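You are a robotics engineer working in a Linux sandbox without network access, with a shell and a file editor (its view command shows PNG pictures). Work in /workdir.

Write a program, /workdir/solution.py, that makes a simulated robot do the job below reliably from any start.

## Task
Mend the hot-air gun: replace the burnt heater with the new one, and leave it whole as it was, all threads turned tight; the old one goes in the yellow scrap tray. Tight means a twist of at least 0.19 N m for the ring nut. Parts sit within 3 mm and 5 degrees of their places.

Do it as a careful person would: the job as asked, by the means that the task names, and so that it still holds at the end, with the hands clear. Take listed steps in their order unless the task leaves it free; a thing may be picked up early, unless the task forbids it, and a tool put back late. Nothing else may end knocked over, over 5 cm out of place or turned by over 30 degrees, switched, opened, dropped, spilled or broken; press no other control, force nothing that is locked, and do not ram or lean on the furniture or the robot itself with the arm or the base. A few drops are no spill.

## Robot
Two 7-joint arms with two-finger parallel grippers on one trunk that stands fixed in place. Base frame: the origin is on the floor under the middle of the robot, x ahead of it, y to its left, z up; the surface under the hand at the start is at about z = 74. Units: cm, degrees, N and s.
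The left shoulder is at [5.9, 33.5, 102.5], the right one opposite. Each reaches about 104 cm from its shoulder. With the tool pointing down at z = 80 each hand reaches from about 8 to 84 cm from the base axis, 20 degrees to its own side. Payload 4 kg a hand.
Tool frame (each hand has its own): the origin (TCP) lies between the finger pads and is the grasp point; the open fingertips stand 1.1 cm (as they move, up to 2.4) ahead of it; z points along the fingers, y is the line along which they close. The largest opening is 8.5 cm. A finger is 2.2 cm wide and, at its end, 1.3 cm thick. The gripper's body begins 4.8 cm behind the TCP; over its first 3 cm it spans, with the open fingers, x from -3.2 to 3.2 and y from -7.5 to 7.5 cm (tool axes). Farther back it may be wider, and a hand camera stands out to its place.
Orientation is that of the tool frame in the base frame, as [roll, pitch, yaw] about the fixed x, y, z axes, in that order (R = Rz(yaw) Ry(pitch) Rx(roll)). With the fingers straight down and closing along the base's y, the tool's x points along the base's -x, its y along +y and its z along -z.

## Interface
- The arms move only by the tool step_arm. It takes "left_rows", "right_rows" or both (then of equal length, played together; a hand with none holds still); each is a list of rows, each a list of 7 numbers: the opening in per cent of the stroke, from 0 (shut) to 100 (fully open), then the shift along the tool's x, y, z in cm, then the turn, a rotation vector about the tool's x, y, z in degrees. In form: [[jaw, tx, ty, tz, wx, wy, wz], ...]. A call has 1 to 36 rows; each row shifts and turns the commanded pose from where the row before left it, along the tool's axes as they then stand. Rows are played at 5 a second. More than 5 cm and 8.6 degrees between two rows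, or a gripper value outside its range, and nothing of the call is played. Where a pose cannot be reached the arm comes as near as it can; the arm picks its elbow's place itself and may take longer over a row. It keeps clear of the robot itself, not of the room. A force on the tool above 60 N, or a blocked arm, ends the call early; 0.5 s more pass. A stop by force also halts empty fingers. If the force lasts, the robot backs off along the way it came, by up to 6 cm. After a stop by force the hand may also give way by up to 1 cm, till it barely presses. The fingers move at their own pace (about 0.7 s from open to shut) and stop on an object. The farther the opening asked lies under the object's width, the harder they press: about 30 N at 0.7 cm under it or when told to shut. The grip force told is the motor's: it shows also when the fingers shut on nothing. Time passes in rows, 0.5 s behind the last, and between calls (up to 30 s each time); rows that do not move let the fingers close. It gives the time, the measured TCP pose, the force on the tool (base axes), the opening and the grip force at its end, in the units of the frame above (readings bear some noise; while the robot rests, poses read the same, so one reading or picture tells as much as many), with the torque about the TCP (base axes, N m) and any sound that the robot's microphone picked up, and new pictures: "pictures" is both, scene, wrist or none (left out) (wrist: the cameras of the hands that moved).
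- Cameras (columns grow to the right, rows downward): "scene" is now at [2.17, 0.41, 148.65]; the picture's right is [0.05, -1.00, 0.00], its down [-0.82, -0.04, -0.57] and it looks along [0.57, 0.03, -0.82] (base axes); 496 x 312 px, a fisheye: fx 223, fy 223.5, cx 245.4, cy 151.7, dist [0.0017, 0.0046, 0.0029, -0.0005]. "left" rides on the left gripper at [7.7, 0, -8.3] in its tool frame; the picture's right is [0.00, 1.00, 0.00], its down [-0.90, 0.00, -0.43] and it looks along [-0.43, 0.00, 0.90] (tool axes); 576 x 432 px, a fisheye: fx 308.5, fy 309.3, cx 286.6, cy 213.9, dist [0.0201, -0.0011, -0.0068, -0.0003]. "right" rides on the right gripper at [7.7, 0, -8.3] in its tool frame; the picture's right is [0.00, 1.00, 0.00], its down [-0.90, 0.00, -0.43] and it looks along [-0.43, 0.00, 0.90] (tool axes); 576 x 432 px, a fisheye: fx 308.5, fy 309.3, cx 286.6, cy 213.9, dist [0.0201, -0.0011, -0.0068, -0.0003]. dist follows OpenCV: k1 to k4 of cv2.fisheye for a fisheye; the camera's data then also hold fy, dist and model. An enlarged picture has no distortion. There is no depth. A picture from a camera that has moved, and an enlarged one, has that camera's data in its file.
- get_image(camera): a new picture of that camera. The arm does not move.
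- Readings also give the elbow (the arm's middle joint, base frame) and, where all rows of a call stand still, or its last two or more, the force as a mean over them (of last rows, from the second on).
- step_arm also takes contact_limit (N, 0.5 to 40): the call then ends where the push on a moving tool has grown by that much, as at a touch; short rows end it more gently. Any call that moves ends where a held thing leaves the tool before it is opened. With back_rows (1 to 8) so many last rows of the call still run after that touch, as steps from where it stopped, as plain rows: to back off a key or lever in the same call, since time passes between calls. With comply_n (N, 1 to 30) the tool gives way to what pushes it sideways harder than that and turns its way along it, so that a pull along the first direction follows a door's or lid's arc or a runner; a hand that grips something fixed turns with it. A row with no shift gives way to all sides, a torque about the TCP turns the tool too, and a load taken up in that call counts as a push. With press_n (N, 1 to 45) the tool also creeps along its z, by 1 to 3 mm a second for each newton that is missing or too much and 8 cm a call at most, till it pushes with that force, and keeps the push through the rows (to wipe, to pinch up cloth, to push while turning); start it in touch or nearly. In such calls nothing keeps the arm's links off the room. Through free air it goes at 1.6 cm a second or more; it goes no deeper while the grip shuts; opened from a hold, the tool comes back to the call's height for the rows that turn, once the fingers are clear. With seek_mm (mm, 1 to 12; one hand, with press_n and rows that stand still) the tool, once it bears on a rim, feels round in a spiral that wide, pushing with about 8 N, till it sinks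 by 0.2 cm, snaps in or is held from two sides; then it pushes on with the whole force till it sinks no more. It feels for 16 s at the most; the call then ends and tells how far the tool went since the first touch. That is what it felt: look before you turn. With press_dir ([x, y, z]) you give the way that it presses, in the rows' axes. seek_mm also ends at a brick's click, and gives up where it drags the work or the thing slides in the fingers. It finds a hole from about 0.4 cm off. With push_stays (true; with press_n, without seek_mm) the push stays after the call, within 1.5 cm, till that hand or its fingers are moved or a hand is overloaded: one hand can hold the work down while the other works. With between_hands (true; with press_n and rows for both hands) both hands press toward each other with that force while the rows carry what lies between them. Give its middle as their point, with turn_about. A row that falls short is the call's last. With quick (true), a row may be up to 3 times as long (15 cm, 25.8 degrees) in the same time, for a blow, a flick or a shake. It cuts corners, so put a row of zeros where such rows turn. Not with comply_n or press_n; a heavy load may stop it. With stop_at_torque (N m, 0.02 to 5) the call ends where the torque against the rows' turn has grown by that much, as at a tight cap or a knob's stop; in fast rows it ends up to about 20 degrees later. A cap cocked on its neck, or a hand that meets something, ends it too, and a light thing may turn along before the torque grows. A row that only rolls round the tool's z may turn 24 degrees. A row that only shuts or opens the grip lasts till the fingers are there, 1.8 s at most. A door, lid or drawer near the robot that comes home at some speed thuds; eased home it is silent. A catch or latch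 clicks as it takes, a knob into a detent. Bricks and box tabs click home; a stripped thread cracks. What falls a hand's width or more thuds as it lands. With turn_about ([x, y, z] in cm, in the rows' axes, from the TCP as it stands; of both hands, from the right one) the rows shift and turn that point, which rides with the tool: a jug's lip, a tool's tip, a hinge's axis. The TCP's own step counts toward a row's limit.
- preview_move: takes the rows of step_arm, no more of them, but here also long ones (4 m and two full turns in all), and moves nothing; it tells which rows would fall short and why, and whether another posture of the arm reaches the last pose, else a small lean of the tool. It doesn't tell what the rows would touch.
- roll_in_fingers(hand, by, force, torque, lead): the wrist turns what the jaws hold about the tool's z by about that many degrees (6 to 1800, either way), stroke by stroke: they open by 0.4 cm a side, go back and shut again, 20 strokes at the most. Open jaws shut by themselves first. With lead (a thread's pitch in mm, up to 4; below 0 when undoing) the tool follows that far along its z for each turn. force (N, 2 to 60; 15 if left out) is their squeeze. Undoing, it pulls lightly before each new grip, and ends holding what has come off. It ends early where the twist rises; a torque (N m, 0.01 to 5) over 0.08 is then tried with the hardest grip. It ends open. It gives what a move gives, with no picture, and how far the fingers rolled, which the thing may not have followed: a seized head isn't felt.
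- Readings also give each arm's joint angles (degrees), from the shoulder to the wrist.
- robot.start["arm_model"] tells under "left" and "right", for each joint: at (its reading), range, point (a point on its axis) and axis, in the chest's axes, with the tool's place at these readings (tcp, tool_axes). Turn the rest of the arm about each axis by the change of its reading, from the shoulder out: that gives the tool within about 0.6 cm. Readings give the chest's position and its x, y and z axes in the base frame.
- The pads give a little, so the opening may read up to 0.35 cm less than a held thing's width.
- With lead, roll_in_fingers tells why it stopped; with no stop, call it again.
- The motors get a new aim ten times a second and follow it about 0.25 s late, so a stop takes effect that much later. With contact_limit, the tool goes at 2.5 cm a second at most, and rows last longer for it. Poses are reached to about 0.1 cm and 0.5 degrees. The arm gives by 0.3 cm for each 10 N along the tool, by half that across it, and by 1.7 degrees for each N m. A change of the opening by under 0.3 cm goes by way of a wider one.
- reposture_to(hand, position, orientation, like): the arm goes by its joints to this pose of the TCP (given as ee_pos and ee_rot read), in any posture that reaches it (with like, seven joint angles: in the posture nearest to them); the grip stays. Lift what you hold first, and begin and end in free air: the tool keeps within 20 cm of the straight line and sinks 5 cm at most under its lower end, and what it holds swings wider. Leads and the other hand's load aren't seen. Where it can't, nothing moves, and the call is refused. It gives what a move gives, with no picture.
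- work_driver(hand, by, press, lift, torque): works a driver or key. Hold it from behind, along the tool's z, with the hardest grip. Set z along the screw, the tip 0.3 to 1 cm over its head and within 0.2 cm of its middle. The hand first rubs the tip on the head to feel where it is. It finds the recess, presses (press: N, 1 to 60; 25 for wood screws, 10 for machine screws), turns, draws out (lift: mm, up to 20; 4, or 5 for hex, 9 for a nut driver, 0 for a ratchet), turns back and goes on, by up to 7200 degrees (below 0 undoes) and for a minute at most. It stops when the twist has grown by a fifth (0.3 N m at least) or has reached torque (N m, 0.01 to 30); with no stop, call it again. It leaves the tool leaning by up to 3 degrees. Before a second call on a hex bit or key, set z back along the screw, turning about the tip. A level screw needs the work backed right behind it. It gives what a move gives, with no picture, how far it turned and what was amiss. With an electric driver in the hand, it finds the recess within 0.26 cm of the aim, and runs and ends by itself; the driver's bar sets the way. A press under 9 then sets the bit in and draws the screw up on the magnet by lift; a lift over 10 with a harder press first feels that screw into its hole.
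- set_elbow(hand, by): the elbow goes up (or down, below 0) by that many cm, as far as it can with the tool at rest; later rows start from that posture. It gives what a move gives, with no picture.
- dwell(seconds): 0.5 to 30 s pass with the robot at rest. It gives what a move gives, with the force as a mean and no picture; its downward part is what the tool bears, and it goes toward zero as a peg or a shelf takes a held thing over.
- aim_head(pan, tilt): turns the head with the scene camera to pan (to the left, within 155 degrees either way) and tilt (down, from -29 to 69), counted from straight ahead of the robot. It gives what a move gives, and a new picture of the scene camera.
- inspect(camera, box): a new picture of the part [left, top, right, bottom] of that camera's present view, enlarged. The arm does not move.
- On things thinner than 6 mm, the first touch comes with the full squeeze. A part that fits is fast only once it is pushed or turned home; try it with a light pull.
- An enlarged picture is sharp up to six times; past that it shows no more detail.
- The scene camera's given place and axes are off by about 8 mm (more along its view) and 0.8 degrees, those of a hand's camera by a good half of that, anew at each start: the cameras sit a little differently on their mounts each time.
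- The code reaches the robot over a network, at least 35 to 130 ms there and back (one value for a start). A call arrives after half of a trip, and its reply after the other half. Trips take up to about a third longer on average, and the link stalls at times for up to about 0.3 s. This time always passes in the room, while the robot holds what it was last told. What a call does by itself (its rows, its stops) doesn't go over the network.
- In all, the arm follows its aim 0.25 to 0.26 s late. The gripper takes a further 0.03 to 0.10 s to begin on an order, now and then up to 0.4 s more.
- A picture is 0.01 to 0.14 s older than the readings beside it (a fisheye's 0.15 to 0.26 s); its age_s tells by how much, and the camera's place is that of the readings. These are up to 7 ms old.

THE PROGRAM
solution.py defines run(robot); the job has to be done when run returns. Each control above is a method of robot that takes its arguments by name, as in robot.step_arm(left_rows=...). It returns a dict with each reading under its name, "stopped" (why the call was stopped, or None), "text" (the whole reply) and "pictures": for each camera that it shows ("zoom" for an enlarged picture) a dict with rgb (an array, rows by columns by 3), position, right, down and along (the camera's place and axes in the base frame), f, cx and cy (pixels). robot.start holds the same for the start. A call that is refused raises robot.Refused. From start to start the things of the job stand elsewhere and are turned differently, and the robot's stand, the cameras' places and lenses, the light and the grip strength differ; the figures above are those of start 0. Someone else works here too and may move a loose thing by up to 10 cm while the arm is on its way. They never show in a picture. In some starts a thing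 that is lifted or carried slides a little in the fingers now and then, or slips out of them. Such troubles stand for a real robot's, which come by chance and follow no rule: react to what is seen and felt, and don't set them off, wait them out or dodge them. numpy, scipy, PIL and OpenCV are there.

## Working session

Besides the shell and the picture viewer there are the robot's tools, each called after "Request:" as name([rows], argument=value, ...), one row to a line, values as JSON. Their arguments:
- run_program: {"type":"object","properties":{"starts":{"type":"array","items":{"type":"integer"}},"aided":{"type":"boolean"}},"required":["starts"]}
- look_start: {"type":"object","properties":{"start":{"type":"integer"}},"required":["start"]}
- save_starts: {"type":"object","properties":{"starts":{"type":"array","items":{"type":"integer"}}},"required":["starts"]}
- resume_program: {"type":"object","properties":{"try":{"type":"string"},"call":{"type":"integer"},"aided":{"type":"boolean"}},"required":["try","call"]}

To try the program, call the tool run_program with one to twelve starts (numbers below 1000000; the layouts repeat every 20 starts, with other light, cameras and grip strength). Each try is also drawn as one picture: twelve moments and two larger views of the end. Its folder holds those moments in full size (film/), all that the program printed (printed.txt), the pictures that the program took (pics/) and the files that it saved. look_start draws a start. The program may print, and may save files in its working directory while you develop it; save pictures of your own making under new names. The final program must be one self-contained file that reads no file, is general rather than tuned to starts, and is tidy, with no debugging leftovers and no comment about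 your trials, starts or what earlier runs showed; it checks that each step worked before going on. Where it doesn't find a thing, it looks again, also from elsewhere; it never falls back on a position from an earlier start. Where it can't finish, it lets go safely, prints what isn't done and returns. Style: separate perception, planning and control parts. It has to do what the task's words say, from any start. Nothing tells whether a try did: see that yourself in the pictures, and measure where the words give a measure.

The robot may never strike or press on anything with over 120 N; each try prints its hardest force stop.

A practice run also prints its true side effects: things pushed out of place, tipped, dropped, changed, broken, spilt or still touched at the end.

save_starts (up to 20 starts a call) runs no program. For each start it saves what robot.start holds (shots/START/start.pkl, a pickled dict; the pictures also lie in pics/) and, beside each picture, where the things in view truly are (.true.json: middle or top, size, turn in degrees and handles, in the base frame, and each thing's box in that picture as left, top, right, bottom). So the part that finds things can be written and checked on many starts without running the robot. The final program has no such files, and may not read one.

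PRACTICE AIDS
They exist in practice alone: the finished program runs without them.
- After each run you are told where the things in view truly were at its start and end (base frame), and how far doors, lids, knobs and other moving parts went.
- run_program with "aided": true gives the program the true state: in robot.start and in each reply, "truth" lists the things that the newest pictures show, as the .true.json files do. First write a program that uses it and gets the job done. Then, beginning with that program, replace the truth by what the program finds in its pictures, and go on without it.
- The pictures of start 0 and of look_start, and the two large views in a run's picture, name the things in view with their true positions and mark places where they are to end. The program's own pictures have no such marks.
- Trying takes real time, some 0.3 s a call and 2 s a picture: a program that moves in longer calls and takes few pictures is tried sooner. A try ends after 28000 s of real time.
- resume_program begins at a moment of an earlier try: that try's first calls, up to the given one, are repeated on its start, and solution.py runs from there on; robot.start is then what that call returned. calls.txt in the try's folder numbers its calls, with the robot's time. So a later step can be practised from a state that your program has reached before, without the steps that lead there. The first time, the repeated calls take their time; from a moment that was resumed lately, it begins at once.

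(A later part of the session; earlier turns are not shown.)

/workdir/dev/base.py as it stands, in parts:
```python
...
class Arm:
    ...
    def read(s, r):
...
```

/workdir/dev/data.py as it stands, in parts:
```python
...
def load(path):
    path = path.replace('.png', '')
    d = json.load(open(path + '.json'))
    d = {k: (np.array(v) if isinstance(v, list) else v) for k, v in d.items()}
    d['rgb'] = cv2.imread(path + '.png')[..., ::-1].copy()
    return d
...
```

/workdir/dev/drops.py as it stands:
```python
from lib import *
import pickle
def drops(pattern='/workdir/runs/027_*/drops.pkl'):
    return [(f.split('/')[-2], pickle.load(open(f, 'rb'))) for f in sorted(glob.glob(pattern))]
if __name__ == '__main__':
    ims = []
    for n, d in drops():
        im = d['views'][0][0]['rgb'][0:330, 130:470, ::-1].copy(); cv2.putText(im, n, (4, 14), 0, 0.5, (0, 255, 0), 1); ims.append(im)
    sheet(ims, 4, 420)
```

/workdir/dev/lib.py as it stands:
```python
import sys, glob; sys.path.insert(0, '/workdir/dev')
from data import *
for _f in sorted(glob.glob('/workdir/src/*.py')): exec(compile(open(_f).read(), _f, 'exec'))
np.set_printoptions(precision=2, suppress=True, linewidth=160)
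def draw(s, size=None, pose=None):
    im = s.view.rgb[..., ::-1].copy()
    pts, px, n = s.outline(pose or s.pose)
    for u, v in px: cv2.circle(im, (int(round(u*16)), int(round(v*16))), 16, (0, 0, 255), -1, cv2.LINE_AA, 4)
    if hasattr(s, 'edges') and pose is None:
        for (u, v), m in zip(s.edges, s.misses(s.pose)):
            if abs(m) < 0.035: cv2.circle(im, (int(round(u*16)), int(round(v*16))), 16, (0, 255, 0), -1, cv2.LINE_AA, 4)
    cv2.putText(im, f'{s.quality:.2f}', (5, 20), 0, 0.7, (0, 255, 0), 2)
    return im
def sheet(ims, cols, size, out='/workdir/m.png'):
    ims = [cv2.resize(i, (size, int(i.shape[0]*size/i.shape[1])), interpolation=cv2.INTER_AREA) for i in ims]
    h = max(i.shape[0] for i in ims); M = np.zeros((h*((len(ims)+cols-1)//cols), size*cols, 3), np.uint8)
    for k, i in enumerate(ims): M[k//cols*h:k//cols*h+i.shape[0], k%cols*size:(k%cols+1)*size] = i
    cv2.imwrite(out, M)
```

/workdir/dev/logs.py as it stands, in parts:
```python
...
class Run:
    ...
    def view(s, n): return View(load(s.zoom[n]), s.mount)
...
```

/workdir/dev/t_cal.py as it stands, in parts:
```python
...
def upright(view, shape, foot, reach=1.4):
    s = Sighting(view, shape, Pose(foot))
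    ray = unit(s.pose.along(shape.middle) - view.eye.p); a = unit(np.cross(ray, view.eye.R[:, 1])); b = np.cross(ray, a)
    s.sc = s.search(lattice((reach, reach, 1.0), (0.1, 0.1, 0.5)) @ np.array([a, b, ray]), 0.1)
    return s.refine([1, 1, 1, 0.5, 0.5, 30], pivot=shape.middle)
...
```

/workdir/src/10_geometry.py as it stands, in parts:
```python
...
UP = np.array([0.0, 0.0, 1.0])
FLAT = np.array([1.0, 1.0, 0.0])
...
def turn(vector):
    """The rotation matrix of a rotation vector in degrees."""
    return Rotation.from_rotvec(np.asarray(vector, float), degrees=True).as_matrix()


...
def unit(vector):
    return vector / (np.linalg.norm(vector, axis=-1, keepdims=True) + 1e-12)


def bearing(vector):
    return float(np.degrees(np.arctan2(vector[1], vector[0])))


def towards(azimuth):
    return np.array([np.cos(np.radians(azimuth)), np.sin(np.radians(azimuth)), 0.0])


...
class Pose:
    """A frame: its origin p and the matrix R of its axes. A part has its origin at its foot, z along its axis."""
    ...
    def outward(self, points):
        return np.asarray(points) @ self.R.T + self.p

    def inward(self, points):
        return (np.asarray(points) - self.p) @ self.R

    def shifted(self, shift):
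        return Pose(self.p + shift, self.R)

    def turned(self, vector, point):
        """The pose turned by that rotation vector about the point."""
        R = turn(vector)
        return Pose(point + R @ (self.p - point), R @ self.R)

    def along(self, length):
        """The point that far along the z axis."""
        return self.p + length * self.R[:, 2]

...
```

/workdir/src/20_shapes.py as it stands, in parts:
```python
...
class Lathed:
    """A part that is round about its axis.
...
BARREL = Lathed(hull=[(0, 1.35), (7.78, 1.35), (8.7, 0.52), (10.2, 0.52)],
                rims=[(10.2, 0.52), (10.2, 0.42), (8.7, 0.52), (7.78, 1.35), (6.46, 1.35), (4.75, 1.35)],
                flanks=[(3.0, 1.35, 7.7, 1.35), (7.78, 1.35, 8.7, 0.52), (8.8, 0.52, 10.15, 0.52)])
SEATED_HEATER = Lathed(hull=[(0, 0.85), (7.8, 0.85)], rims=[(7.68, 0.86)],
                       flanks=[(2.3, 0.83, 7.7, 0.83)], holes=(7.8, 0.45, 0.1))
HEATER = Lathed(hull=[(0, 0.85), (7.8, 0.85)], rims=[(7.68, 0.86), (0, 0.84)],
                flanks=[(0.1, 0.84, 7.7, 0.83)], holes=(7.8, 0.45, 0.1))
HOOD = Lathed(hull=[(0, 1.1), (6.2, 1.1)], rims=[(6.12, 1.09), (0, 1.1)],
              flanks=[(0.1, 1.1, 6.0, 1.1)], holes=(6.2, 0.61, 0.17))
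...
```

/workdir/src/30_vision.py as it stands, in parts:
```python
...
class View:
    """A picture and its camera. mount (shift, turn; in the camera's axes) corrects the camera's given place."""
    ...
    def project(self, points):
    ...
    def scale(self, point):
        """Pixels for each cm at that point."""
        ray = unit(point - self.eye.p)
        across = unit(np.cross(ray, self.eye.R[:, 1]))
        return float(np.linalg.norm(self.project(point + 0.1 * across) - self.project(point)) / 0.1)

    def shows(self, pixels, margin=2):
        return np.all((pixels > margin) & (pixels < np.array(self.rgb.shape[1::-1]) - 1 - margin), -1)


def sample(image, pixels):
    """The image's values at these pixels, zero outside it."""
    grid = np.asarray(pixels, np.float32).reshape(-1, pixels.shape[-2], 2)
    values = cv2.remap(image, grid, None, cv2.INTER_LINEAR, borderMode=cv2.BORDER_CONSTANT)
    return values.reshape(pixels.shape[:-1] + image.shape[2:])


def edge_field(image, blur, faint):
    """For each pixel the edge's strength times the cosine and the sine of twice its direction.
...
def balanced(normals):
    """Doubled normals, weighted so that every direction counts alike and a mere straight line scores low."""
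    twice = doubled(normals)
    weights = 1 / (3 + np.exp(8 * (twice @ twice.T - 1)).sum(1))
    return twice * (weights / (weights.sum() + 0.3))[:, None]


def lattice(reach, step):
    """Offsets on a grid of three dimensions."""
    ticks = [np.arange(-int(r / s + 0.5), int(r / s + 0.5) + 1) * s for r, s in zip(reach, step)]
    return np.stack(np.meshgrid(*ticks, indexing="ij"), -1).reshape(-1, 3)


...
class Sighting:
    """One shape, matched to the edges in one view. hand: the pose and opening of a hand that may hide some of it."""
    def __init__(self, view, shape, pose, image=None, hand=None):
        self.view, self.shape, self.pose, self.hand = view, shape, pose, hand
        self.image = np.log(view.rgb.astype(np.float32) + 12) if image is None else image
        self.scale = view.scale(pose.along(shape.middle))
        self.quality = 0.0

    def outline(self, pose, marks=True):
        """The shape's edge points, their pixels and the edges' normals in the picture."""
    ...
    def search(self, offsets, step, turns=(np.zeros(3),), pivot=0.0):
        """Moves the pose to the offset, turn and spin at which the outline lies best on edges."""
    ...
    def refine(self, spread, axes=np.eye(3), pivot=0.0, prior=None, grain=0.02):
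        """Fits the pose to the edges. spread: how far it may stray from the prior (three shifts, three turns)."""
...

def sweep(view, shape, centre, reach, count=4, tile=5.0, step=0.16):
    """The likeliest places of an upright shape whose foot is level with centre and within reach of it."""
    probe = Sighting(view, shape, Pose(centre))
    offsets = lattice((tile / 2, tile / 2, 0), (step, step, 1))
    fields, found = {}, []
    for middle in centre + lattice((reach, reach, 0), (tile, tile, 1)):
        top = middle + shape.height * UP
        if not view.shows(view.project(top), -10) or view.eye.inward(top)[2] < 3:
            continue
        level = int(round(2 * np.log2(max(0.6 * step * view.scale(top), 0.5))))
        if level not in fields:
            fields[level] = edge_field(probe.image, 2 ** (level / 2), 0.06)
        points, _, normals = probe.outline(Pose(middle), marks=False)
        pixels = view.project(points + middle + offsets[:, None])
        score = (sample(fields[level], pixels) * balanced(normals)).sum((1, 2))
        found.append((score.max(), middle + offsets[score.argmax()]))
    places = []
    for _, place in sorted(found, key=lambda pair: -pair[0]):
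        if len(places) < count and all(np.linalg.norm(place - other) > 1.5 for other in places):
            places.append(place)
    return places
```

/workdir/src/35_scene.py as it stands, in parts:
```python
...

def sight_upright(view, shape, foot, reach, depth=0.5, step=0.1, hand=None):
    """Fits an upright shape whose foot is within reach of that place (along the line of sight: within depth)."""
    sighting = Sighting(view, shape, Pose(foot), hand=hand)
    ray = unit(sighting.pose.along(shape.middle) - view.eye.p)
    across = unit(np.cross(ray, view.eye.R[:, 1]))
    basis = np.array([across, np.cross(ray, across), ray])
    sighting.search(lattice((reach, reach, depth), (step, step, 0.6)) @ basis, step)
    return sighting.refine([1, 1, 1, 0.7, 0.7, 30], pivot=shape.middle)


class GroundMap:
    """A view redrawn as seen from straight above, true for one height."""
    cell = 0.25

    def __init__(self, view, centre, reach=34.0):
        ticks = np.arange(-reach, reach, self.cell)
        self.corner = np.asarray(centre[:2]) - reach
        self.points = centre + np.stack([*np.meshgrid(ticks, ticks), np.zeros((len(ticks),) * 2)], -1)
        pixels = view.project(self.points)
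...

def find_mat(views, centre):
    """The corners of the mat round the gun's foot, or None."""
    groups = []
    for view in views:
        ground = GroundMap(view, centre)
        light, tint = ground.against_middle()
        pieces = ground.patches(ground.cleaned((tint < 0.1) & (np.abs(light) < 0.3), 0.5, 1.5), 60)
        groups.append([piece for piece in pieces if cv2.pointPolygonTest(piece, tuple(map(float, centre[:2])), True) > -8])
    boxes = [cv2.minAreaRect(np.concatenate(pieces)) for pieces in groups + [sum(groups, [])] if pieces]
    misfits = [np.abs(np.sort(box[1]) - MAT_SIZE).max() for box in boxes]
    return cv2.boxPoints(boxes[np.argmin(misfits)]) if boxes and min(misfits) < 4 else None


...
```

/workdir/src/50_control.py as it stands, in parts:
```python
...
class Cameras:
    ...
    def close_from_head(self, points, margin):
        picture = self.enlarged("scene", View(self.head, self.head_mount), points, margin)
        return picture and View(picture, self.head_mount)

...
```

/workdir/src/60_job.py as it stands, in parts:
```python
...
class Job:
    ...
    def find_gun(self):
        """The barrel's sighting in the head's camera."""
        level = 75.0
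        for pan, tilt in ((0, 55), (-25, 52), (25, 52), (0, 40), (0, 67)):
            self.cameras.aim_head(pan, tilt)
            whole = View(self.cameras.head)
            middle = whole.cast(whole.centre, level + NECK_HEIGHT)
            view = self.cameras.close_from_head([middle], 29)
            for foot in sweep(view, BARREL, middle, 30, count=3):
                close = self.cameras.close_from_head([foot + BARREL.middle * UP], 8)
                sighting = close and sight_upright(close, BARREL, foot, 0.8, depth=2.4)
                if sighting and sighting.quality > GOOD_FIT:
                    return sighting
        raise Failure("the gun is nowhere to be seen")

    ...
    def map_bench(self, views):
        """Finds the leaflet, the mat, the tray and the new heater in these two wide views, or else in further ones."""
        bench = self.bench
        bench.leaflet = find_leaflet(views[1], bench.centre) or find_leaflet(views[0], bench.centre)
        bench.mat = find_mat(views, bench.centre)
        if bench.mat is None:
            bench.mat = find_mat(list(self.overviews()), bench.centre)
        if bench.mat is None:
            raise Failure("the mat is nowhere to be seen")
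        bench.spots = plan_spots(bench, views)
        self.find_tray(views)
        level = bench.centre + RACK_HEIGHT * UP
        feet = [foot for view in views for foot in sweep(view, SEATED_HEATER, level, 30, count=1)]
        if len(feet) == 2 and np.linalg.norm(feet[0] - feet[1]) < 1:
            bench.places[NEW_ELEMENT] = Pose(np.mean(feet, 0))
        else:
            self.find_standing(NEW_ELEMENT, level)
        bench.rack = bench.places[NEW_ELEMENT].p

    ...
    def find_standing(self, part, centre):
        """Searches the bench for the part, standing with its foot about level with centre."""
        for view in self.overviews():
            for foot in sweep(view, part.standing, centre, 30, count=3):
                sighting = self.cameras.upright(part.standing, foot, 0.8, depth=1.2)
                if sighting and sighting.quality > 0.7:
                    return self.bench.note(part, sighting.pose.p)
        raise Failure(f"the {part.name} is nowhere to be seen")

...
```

View /workdir/m.png

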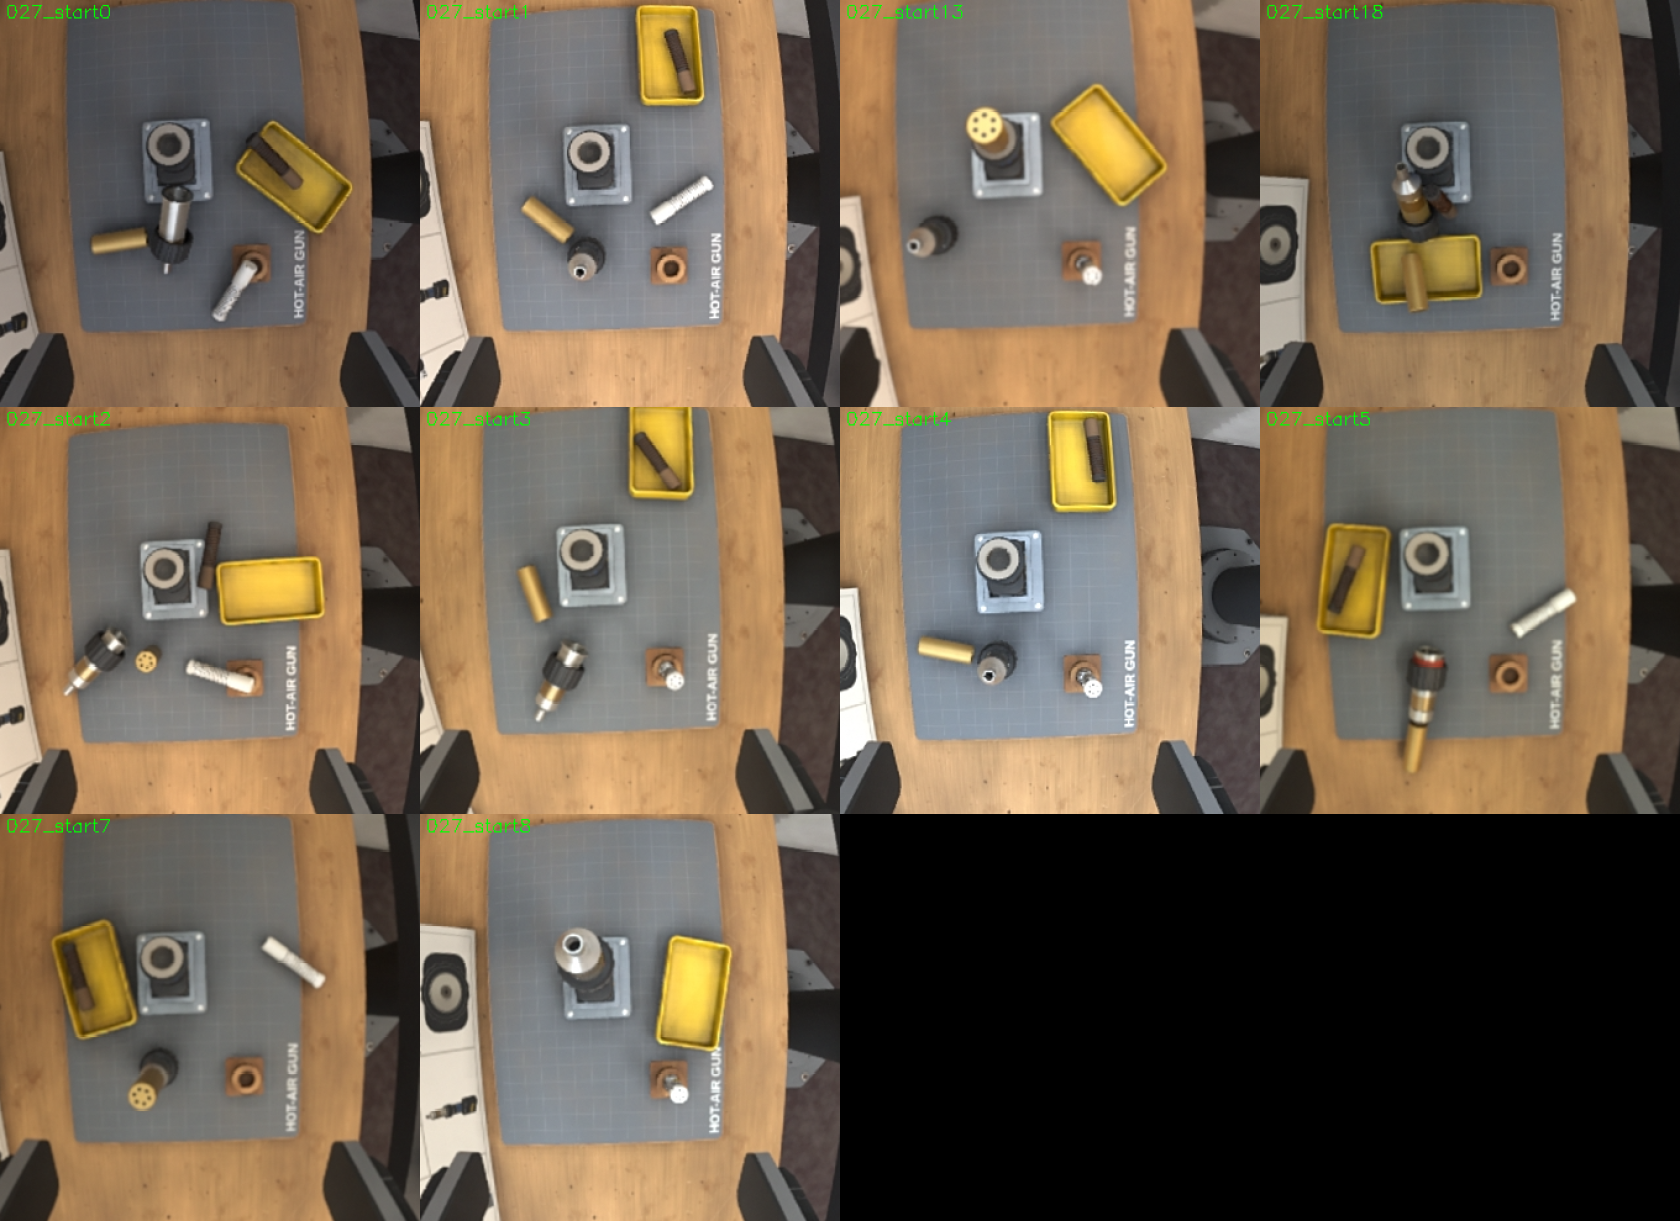

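```bash
cd /workdir; python3 - <<'E'
p='src/30_vision.py'; s=open(p).read()
old=s[s.index('def sweep('):]
new='''def sweep(view, shape, starts, reach, count=4, tile=5.0, step=0.16):
    """The likeliest poses of a shape, each of them one of the starts, shifted on the level by up to reach."""
    probe = Sighting(view, shape, starts[0])
    offsets = lattice((tile / 2, tile / 2, 0), (step, step, 1))
    fields, found = {}, []
    for start, shift in itertools.product(starts, lattice((reach, reach, 0), (tile, tile, 1))):
        pose = start.shifted(shift)
        top = pose.along(shape.height)
        if not view.shows(view.project(top), -10) or view.eye.inward(top)[2] < 3:
            continue
        level = int(round(2 * np.log2(max(0.6 * step * view.scale(top), 0.5))))
        if level not in fields:
            fields[level] = edge_field(probe.image, 2 ** (level / 2), 0.06)
        points, _, normals = probe.outline(pose, marks=False)
        pixels = view.project(pose.outward(points) + offsets[:, None])
        score = (sample(fields[level], pixels) * balanced(normals)).sum((1, 2))
        found.append((score.max(), pose.shifted(offsets[score.argmax()])))
    poses = []
    for _, pose in sorted(found, key=lambda pair: -pair[0]):
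        apart = (np.linalg.norm(pose.along(shape.middle) - other.along(shape.middle)) for other in poses)
        if len(poses) < count and min(apart, default=9) > 1.5:
            poses.append(pose)
    return poses
'''
s=s.replace(old,new); open(p,'w').write(s)
p='src/35_scene.py'; s=open(p).read()
s=s.replace('''class GroundMap:''','''def lying(shape, middle, heading):
    """The pose of a shape that lies level with its middle there and its top toward that heading."""
    R = turn([0, 0, heading]) @ turn([0, 90, 0])
    return Pose(middle - shape.middle * R[:, 2], R)


def sweep_lying(view, shape, centre, count):
    """The likeliest poses of a shape that lies on the bench round centre."""
    headings = range(0, 180 if shape.holes else 360, 12)
    return sweep(view, shape, [lying(shape, centre + shape.radius * UP, h) for h in headings], 30, count, step=0.3)


def sight_lying(view, shape, pose, reach, depth, hand=None):
    """Fits a shape that lies about there, level or propped on something, and either way round."""
    middle = pose.along(shape.middle)
    side = unit(np.cross(UP, pose.R[:, 2]))
    turns = [swing * UP + tilt * side for swing in (-6, 0, 6) for tilt in (-24, -12, 0, 12, 24)]
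    offsets = sight_lattice(view, middle, reach, depth, 0.16)
    sightings = []
    for start in (pose, pose.turned(180 * np.cross(pose.R[:, 2], side), middle)):
        sighting = Sighting(view, shape, start, hand=hand)
        sighting.search(offsets, 0.16, turns, shape.middle)
        sightings.append(sighting.refine([2, 2, 2, 12, 12, 30], sighting.pose.R, shape.middle))
    same, other = (sighting.expected * (sighting.quality - 0.5) for sighting in sightings)
    return sightings[int(other > same + 4)]


class GroundMap:''')
s=s.replace('''def sight_upright(view, shape, foot, reach, depth=0.5, step=0.1, hand=None):
    """Fits an upright shape whose foot is within reach of that place (along the line of sight: within depth)."""
    sighting = Sighting(view, shape, Pose(foot), hand=hand)
    ray = unit(sighting.pose.along(shape.middle) - view.eye.p)
    across = unit(np.cross(ray, view.eye.R[:, 1]))
    basis = np.array([across, np.cross(ray, across), ray])
    sighting.search(lattice((reach, reach, depth), (step, step, 0.6)) @ basis, step)
''','''def sight_lattice(view, point, reach, depth, step):
    """Offsets within reach across the line of sight to the point, and within depth along it."""
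    ray = unit(point - view.eye.p)
    across = unit(np.cross(ray, view.eye.R[:, 1]))
    return lattice((reach, reach, depth), (step, step, 0.6)) @ np.array([across, np.cross(ray, across), ray])


def sight_upright(view, shape, foot, reach, depth=0.5, step=0.1):
    """Fits an upright shape whose foot is near that place."""
    sighting = Sighting(view, shape, Pose(foot))
    sighting.search(sight_lattice(view, foot + shape.middle * UP, reach, depth, step), step)
''')
open(p,'w').write(s)
p='src/30_vision.py'; s=open(p).read()
s=s.replace("self.quality = 0.0\n","self.quality, self.expected = 0.0, 1\n"); open(p,'w').write(s)
p='src/60_job.py'; s=open(p).read()
s=s.replace('''            for foot in sweep(view, BARREL, middle, 30, count=3):
                close = self.cameras.close_from_head([foot + BARREL.middle * UP], 8)
                sighting = close and sight_upright(close, BARREL, foot, 0.8, depth=2.4)''','''            for pose in sweep(view, BARREL, [Pose(middle)], 30, count=3):
                close = self.cameras.close_from_head([pose.along(BARREL.middle)], 8)
                sighting = close and sight_upright(close, BARREL, pose.p, 0.8, depth=2.4)''')
s=s.replace("feet = [foot for view in views for foot in sweep(view, SEATED_HEATER, level, 30, count=1)]","feet = [pose.p for view in views for pose in sweep(view, SEATED_HEATER, [Pose(level)], 30, count=1)]")
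s=s.replace('''            for foot in sweep(view, part.standing, centre, 30, count=3):
                sighting = self.cameras.upright(part.standing, foot, 0.8, depth=1.2)''','''            for pose in sweep(view, part.standing, [Pose(centre)], 30, count=3):
                sighting = self.cameras.upright(part.standing, pose.p, 0.8, depth=1.2)''')
open(p,'w').write(s)
E
grep -n "hand=" src/*.py | head; cat > dev/t_lying.py <<'E'
from drops import *
import time, multiprocessing as mp
NAMES = {'steel barrel': (BARREL, 3.85), 'mica hood': (HOOD, 3.1), 'burnt heater': (HEATER, 3.9), 'new heater': (HEATER, 3.9)}
def work(a):
    n, d, name = a; shape, h = NAMES[name]; t = d['truth'][name]; c = np.array(t['centre']); out = []; ims = []
    centre = d['bench']['neck'] * FLAT + d['bench']['level'] * UP
    for k, (pic, zooms) in enumerate(d['views']):
        t0 = time.time(); v = View(pic, d['mount']); poses = sweep_lying(v, shape, centre, 12); t1 = time.time()
        miss = [np.linalg.norm(v.project(p.along(h)) - v.project(c)) / v.scale(c) for p in poses]
        rank = next((i for i, m in enumerate(miss) if m < 1.6), None)
        line = f'{n[4:]:8} {name:12} tilt {t["tilt"]:3} v{k} rank {rank} {t1 - t0:.1f}s'
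        if rank is not None and name in zooms:
            s = sight_lying(View(zooms[name], d['mount']), shape, poses[rank], 1.0, 2.4)
            line += f' miss {miss[rank]:.1f} q {s.quality:.2f} err {s.pose.along(h) - c} lean {s.pose.lean:.0f} head {bearing(s.pose.R[:, 2]):.0f} {time.time() - t1:.1f}s'
            ims.append(draw(s))
        out.append(line)
    return out, ims
if __name__ == '__main__':
    jobs = [(n, d, name) for n, d in drops() for name in NAMES if d['truth'].get(name, {}).get('tilt', 0) > 20 and (len(sys.argv) < 2 or sys.argv[1] in name)]
    with mp.Pool(6) as p: res = p.map(work, jobs)
    for o, _ in res: print('\n'.join(o))
    sheet([i for _, ims in res for i in ims][:36], 6, 280)
E
nproc; cd dev; OMP_NUM_THREADS=1 python3 t_lying.py hood
```

```text
src/30_vision.py:108:    def __init__(self, view, shape, pose, image=None, hand=None):
src/35_scene.py:35:def sight_lying(view, shape, pose, reach, depth, hand=None):
src/35_scene.py:43:        sighting = Sighting(view, shape, start, hand=hand)
src/35_scene.py:155:        sighting = Sighting(view, part.shape, tool @ held, hand=(tool, part.width))
src/50_control.py:65:            self.read(self.robot.reposture_to(hand=self.side, position=pose.p.tolist(), orientation=angles.tolist(), like=joints))
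src/50_control.py:74:                self.read(self.robot.set_elbow(hand=self.side, by=float(least + 8 - self.elbow[2])))
src/50_control.py:140:        second = Sighting(view, shape, pose, hand=(self.hand.pose, self.hand.opening))
2
start0   mica hood    tilt  90 v0 rank 0 94.0s miss 0.2 q 0.73 err [-0.27  0.03  0.67] lean 87 head -174 9.5s
start0   mica hood    tilt  90 v1 rank 0 79.6s miss 0.5 q 0.79 err [ 0.1   0.06 -0.05] lean 89 head 6 10.1s
start0   mica hood    tilt  90 v2 rank 1 87.7s miss 0.2 q 0.67 err [-0.22  0.14  0.31] lean 87 head -174 6.1s
start1   mica hood    tilt  90 v0 rank 1 94.2s miss 0.2 q 0.86 err [-0.06 -0.09  0.04] lean 91 head 139 8.0s
start1   mica hood    tilt  90 v1 rank 11 80.8s miss 0.2 q 0.88 err [-0.28 -0.05  0.49] lean 89 head -41 9.6s
start1   mica hood    tilt  90 v2 rank 2 88.8s miss 0.2 q 0.88 err [ 0.13 -0.1   0.2 ] lean 90 head -41 4.7s
start18  mica hood    tilt  65 v0 rank None 94.2s
start18  mica hood    tilt  65 v1 rank None 81.8s
start18  mica hood    tilt  65 v2 rank None 93.8s
start3   mica hood    tilt  90 v0 rank None 94.0s
start3   mica hood    tilt  90 v1 rank None 79.7s
start3   mica hood    tilt  90 v2 rank None 89.9s
start4   mica hood    tilt  90 v0 rank 5 94.4s miss 0.1 q 0.81 err [-0.2   0.06  0.17] lean 90 head 167 9.5s
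start4   mica hood    tilt  90 v1 rank 0 78.8s miss 0.4 q 0.61 err [-0.4  -0.22  0.5 ] lean 88 head 168 9.2s
start4   mica hood    tilt  90 v2 rank 1 88.6s miss 0.1 q 0.91 err [-0.1  -0.06  0.53] lean 91 head -13 5.6s
start5   mica hood    tilt  99 v0 rank 0 94.4s miss 0.7 q 0.82 err [ 0.01  0.05 -0.56] lean 98 head 78 7.6s
start5   mica hood    tilt  99 v1 rank 7 79.8s miss 0.7 q 0.57 err [-0.14  0.24  0.06] lean 87 head -100 8.7s
start5   mica hood    tilt  99 v2 rank 2 87.1s miss 0.7 q 0.87 err [ 0.23  0.06 -0.39] lean 97 head 78 6.8s
```

View /workdir/m.png

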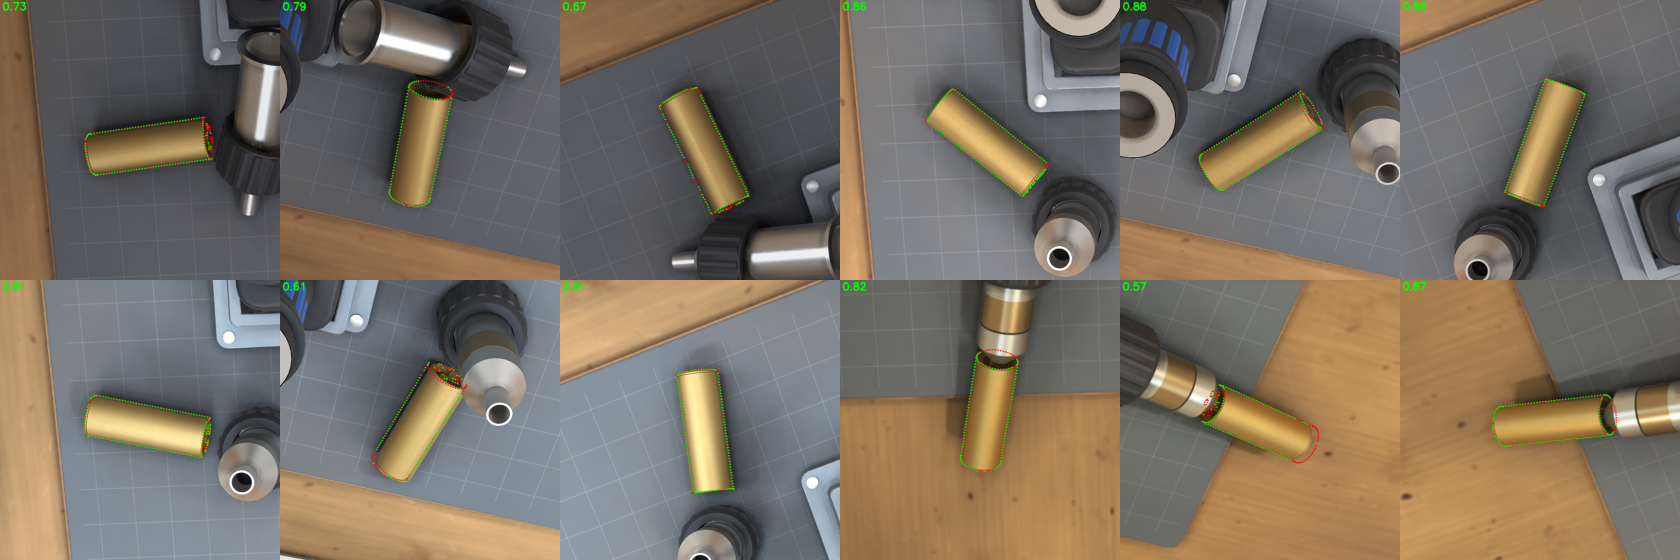

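```bash
cd /workdir; cp src_v3/30_vision.py src/30_vision.py; python3 - <<'E'
p='src/60_job.py'; s=open(p).read(); o=open('src_v3/60_job.py').read()
s=s.replace('''            for pose in sweep(view, BARREL, [Pose(middle)], 30, count=3):
                close = self.cameras.close_from_head([pose.along(BARREL.middle)], 8)
                sighting = close and sight_upright(close, BARREL, pose.p, 0.8, depth=2.4)''','''            for foot in sweep(view, BARREL, middle, 30, count=3):
                close = self.cameras.close_from_head([foot + BARREL.middle * UP], 8)
                sighting = close and sight_upright(close, BARREL, foot, 0.8, depth=2.4)''')
s=s.replace("feet = [pose.p for view in views for pose in sweep(view, SEATED_HEATER, [Pose(level)], 30, count=1)]","feet = [foot for view in views for foot in sweep(view, SEATED_HEATER, level, 30, count=1)]")
s=s.replace('''            for pose in sweep(view, part.standing, [Pose(centre)], 30, count=3):
                sighting = self.cameras.upright(part.standing, pose.p, 0.8, depth=1.2)''','''            for foot in sweep(view, part.standing, centre, 30, count=3):
                sighting = self.cameras.upright(part.standing, foot, 0.8, depth=1.2)''')
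open(p,'w').write(s)
p='src/35_scene.py'; s=open(p).read()
a=s.index('def lying('); b=s.index('class GroundMap:')
s=s[:a]+'''def lying(shape, middle, heading):
    """The pose of a shape that lies level with its middle there and its top toward that heading."""
    R = turn([0, 0, heading]) @ turn([0, 90, 0])
    return Pose(middle - shape.middle * R[:, 2], R)


def end_for_end(shape, pose):
    return pose.turned(180 * pose.R[:, 0], pose.along(shape.middle))


def sight_lying(view, shape, pose, reach, depth, hand=None):
    """Fits a shape that lies about there, level or propped on something."""
    middle, side = pose.along(shape.middle), unit(np.cross(UP, pose.R[:, 2]))
    turns = [swing * UP + tilt * side for swing in (-7, 0, 7) for tilt in (-24, -12, 0, 12, 24)]
    sighting = Sighting(view, Lathed(shape.hull, shape.rims, shape.flanks), pose, hand=hand)
    sighting.search(sight_lattice(view, middle, reach, depth, 0.16), 0.16, turns, shape.middle)
    return sighting.refine([2, 2, 2, 12, 12, 1], sighting.pose.R, shape.middle)


def shows_holes(view, shape, pose):
    """Whether the end that is taken for the top has the six holes in it."""
    height, pitch, _ = shape.holes
    angles = np.arange(0, 360, 5)
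    circles = lattice((0.15, 0.15, 0), (0.05, 0.05, 1))[:, None] + [pitch * towards(a) + height * UP for a in angles]
    light = sample(np.log(view.rgb.mean(2, dtype=np.float32) + 12), view.project(pose.outward(circles)))
    return np.abs(light @ np.exp(6j * np.radians(angles))).max() / len(angles)


'''+s[b:]
s=s.replace('''def find_mat(views, centre):''','''def find_bars(view, shape, centre, count):
    """Lying poses at which something of the shape's size stands out from the ground round it, the clearest first."""
    ground = GroundMap(view, centre + shape.radius * UP, reach=42)
    levels = np.uint8(75 * np.maximum(ground.colour - 2.4, 0))
    odd = np.minimum(np.linalg.norm(np.float32(levels) - cv2.medianBlur(levels, 41), axis=2) / 25, 1)
    headings, scores = range(0, 180, 10), []
    for heading in headings:
        cells = lattice((7, 7, 0), (ground.cell, ground.cell, 1)) @ turn([0, 0, heading])
        beyond = (np.abs(cells[:, :2]) - [shape.height / 2, shape.radius]).max(1).reshape(57, 57).T
        inside, round_it = beyond < -0.1, (beyond > 0.3) & (beyond < 1.3)
        scores.append(cv2.filter2D(odd, -1, inside / inside.sum() - round_it / round_it.sum()))
    score, poses = np.max(scores, 0) * ground.seen, []
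    for _ in range(count):
        cell = np.unravel_index(score.argmax(), score.shape)
        poses.append(lying(shape, ground.points[cell], headings[np.argmax([s[cell] for s in scores])]))
        score[np.linalg.norm(ground.points - ground.points[cell], axis=2) < 3.5] = 0
    return poses


def find_mat(views, centre):''')
open(p,'w').write(s)
E
cat > dev/t_lying.py <<'E'
from drops import *
import time, multiprocessing as mp
NAMES = {'steel barrel': (BARREL, 3.85), 'mica hood': (HOOD, 3.1), 'burnt heater': (HEATER, 3.9), 'new heater': (HEATER, 3.9)}
def work(a):
    n, d, name = a; shape, h = NAMES[name]; t = d['truth'][name]; c = np.array(t['centre']); out = []; ims = []
    centre = d['bench']['neck'] * FLAT + d['bench']['level'] * UP
    line = f'{n[4:]:8} {name:12} tilt {t["tilt"]:3}'
    for k, (pic, zooms) in enumerate(d['views']):
        t0 = time.time(); v = View(pic, d['mount']); poses = find_bars(v, shape, centre, 12); t1 = time.time()
        miss = [np.linalg.norm(v.project(p.along(shape.middle)) - v.project(c)) / v.scale(c) for p in poses]
        rank = next((i for i, m in enumerate(miss) if m < (2.8 if shape is BARREL else 1.6)), None)
        line += f' | r {rank}'
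        if rank is not None and name in zooms:
            z = View(zooms[name], d['mount'])
            s = max((sight_lying(z, shape, p, 1.3, 1.8) for p in [poses[rank]] + [end_for_end(shape, poses[rank])] * (shape is BARREL)), key=lambda s: s.quality)
            line += f' m {miss[rank]:.1f} q {s.quality:.2f} e {(s.pose.along(h) - c).round(1)} {s.pose.lean:.0f}'
            ims.append(draw(s))
    return [line + f' {t1 - t0:.1f}s {time.time() - t1:.1f}s'], ims
if __name__ == '__main__':
    jobs = [(n, d, name) for name in NAMES for n, d in drops() if d['truth'].get(name, {}).get('tilt', 0) > 20 and (len(sys.argv) < 2 or sys.argv[1] in name)]
    with mp.Pool(2) as p: res = p.map(work, jobs)
    for o, _ in res: print('\n'.join(o))
    sheet([i for _, ims in res for i in ims][:48], 8, 230)
E
cd dev; OMP_NUM_THREADS=1 python3 t_lying.py
```

```text
start0   steel barrel tilt 121 | r None | r None | r None 0.5s 0.0s
start18  steel barrel tilt  36 | r None | r None | r None 0.6s 0.0s
start2   steel barrel tilt  99 | r None | r None | r None 0.6s 0.0s
start3   steel barrel tilt 101 | r None | r None | r None 0.6s 0.0s
start5   steel barrel tilt  99 | r None | r None | r None 0.6s 0.0s
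start0   mica hood    tilt  90 | r None | r None | r None 0.5s 0.0s
start1   mica hood    tilt  90 | r None | r None | r None 0.5s 0.0s
start18  mica hood    tilt  65 | r None | r None | r None 0.5s 0.0s
start3   mica hood    tilt  90 | r None | r None | r None 0.6s 0.0s
start4   mica hood    tilt  90 | r None | r None | r None 0.6s 0.0s
start5   mica hood    tilt  99 | r None | r None | r None 0.5s 0.0s
start0   burnt heater tilt  72 | r None | r None | r None 0.6s 0.0s
start1   burnt heater tilt  90 | r None | r None | r None 0.6s 0.0s
start18  burnt heater tilt  21 | r None | r None | r None 0.4s 0.0s
start2   burnt heater tilt  96 | r None | r None | r None 0.6s 0.0s
start3   burnt heater tilt  90 | r None | r None | r None 0.5s 0.0s
start4   burnt heater tilt  90 | r None | r None | r None 0.5s 0.0s
start5   burnt heater tilt  90 | r None | r None | r None 0.4s 0.0s
start7   burnt heater tilt  90 | r None | r None | r None 0.5s 0.0s
start0   new heater   tilt 110 | r None | r None | r None 0.6s 0.0s
start1   new heater   tilt  90 | r None | r None | r None 0.5s 0.0s
start18  new heater   tilt  90 | r None | r None | r None 0.6s 0.0s
start2   new heater   tilt 112 | r None | r None | r None 0.4s 0.0s
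start5   new heater   tilt  90 | r None | r None | r None 0.3s 0.0s
start7   new heater   tilt  90 | r None | r None | r None 0.5s 0.0sTraceback (most recent call last):
  File "/workdir/dev/t_lying.py", line 23, in <module>
    sheet([i for _, ims in res for i in ims][:48], 8, 230)
    ~~~~~^^^^^^^^^^^^^^^^^^^^^^^^^^^^^^^^^^^^^^^^^^^^^^^^^
  File "/workdir/dev/lib.py", line 16, in sheet
    h = max(i.shape[0] for i in ims); M = np.zeros((h*((len(ims)+cols-1)//cols), size*cols, 3), np.uint8)
ValueError: max() iterable argument is empty
```

```bash
cd /workdir/dev; cat > t_bars.py <<'E'
from drops import *
ims = []
for n, d in drops()[:2]:
    centre = d['bench']['neck'] * FLAT + d['bench']['level'] * UP
    for pic, _ in d['views'][:2]:
        v = View(pic, d['mount']); im = v.rgb[..., ::-1].copy()
        for i, p in enumerate(find_bars(v, HOOD, centre, 12)):
            a, b = v.project(np.array([p.p, p.along(6.2)])).astype(int)
            cv2.line(im, tuple(map(int, a)), tuple(map(int, b)), (0, 0, 255), 1); cv2.putText(im, str(i), tuple(map(int, a)), 0, 0.45, (0, 255, 0), 1)
        ims.append(im)
sheet(ims, 2, 700)
E
python3 t_bars.py
```

```text
(no output)
```

View /workdir/m.png

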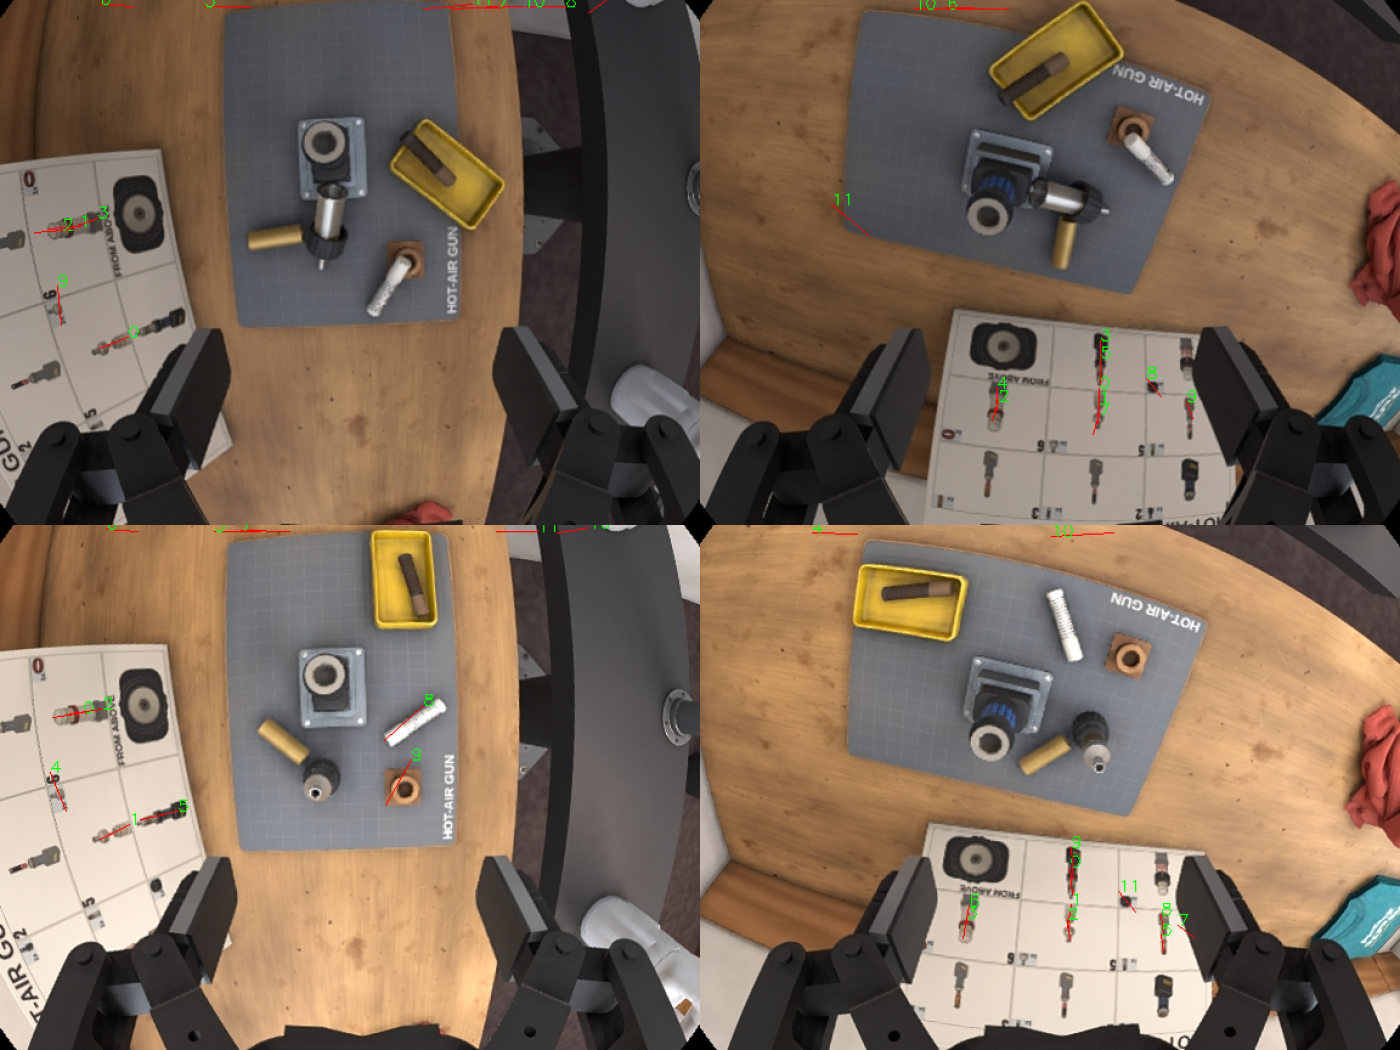

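```bash
cd /workdir; python3 - <<'E'
p='src/35_scene.py'; s=open(p).read()
a=s.index('def find_bars('); b=s.index('def find_mat(')
s=s[:a]+'''def find_newcomers(view, earlier, shape, centre, count):
    """Lying poses at which something of the shape's size has turned up since the earlier view, the clearest first."""
    now, then = (GroundMap(v, centre + shape.radius * UP, reach=42) for v in (view, earlier))
    seen, near = now.seen & then.seen, np.ones((3, 3))
    colour = now.colour - np.median((now.colour - then.colour)[seen], 0)
    change = np.maximum(np.maximum(colour - cv2.dilate(then.colour, near), cv2.erode(then.colour, near) - colour), 0)
    change = np.minimum(np.linalg.norm(change, axis=2) / 0.25, 1) * seen
    ticks = np.arange(-28, 29) * now.cell
    cells = np.dstack(np.meshgrid(ticks, ticks))
    headings, scores = range(0, 180, 10), []
    for heading in headings:
        beyond = (np.abs(cells @ turn([0, 0, heading])[:2, :2]) - [shape.height / 2, shape.radius]).max(2)
        inside, round_it = beyond < -0.1, (beyond > 0.3) & (beyond < 1.3)
        scores.append(cv2.filter2D(change, -1, inside / inside.sum() - round_it / round_it.sum()))
    score, poses = np.max(scores, 0), []
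    while len(poses) < count and score.max() > 0.12:
        cell = np.unravel_index(score.argmax(), score.shape)
        poses.append(lying(shape, now.points[cell], headings[np.argmax([s[cell] for s in scores])]))
        score[np.linalg.norm(now.points - now.points[cell], axis=2) < 3.5] = 0
    return poses


'''+s[b:]
open(p,'w').write(s)
p='dev/t_lying.py'; s=open(p).read()
s=s.replace("for k, (pic, zooms) in enumerate(d['views']):","refs = sorted(glob.glob(f'/workdir/runs/{n}/pics/*_left.png'))[1:3]\n    for k, (pic, zooms) in enumerate(d['views'][1:]):")
s=s.replace("find_bars(v, shape, centre, 12)","find_newcomers(v, View(load(refs[k]), d['mount']), shape, centre, 20)")
s=s.replace("' | r {rank}'","' | r {rank}/{len(poses)}'")
open(p,'w').write(s)
E
cd dev; OMP_NUM_THREADS=1 python3 t_lying.py
```

```text
start0   steel barrel tilt 121 | r 10/20 m 2.6 q 0.29 e [-1.   0.1  0.2] 115 | r 2/20 m 1.2 q 0.29 e [-0.   0.2 -0.7] 115 0.6s 3.4s
start18  steel barrel tilt  36 | r 6/20 m 1.7 q 0.38 e [-1.6 -0.3 -5.5] 115 | r 0/20 m 0.7 q 0.25 e [-0.3  0.8 -5.6] 111 0.7s 4.0s
start2   steel barrel tilt  99 | r 9/20 m 0.7 q 0.20 e [-1.2  0.3  1. ] 113 | r 13/20 m 2.6 q 0.24 e [ 1.2 -0.2 -1.6] 101 0.7s 3.4s
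start3   steel barrel tilt 101 | r 15/20 m 2.2 q 0.47 e [-0.4  0.4 -0.2] 100 | r 6/20 m 2.2 q 0.33 e [-0.4  0.3 -0. ] 100 0.7s 3.5s
start5   steel barrel tilt  99 | r 10/20 m 1.9 q 0.31 e [ 0.5 -2.9 -1. ] 101 | r 2/20 m 2.8 q 0.23 e [ 0.6 -1.2 -0. ] 112 0.6s 3.6s
start0   mica hood    tilt  90 | r None/20 | r None/19 0.7s 0.0s
start1   mica hood    tilt  90 | r None/20 | r None/20 0.7s 0.0s
start18  mica hood    tilt  65 | r None/20 | r None/20 0.5s 0.0s
start3   mica hood    tilt  90 | r None/20 | r 8/20 m 0.2 q 0.18 e [-0.6  1.5 -1.6] 113 0.6s 0.9s
start4   mica hood    tilt  90 | r 13/20 m 1.4 q 0.26 e [-0.3 -0.1  0.5] 112 | r None/20 0.7s 0.0s
start5   mica hood    tilt  99 | r None/20 | r 8/20 m 1.5 q 0.17 e [-0.4  0.6  0.4] 66 0.5s 1.1s
start0   burnt heater tilt  72 | r 12/20 m 1.2 q 0.36 e [-0.   0.3 -0.3] 119 | r 1/20 m 1.4 q 0.37 e [-1.5 -0.7  0.5] 62 0.7s 1.2s
start1   burnt heater tilt  90 | r 10/20 m 1.1 q 0.36 e [-0.   0.5 -1.5] 102 | r 4/20 m 1.3 q 0.33 e [0.7 1.  1.7] 92 0.7s 1.2s
start18  burnt heater tilt  21 | r 11/20 m 1.3 q 0.25 e [ 1.8  1.1 -2.3] 112 | r 6/20 m 1.1 q 0.21 e [-0.8 -0.5 -3.8] 117 0.6s 1.3s
start2   burnt heater tilt  96 | r 3/20 m 0.4 q 0.46 e [-0.2  0.1  1.3] 113 | r None/20 0.6s 0.0s
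start3   burnt heater tilt  90 | r None/20 | r 2/20 m 1.0 q 0.43 e [-0.1 -1.7 -1.9] 65 0.8s 1.2s
start4   burnt heater tilt  90 | r 5/20 m 0.9 q 0.68 e [ 0.2 -0.6 -0.7] 85 | r 2/20 m 0.9 q 0.75 e [0.7 0.7 2.1] 77 0.7s 1.5s
start5   burnt heater tilt  90 | r None/20 | r None/20 0.8s 0.0s
start7   burnt heater tilt  90 | r None/20 | r 3/20 m 1.2 q 0.40 e [ 0.8 -1.3 -1. ] 66 0.9s 1.5s
start0   new heater   tilt 110 | r 17/20 m 1.1 q 0.22 e [ 0.   0.8 -0.7] 57 | r None/20 0.7s 0.0s
start1   new heater   tilt  90 | r None/20 | r None/20 0.7s 0.0s
start18  new heater   tilt  90 | r None/20 | r None/20 0.7s 0.0s
start2   new heater   tilt 112 | r None/20 | r None/20 0.7s 0.0s
start5   new heater   tilt  90 | r 5/20 m 0.6 q 0.68 e [-0.2  0.2  0.7] 86 | r 0/20 m 1.0 q 0.23 e [-0.1 -1.3 -1.2] 79 0.7s 1.3s
start7   new heater   tilt  90 | r 2/20 m 0.6 q 0.44 e [0.2 0.1 2.2] 107 | r 10/20 m 1.3 q 0.47 e [0.2 0.3 0.6] 101 0.7s 1.2s
```

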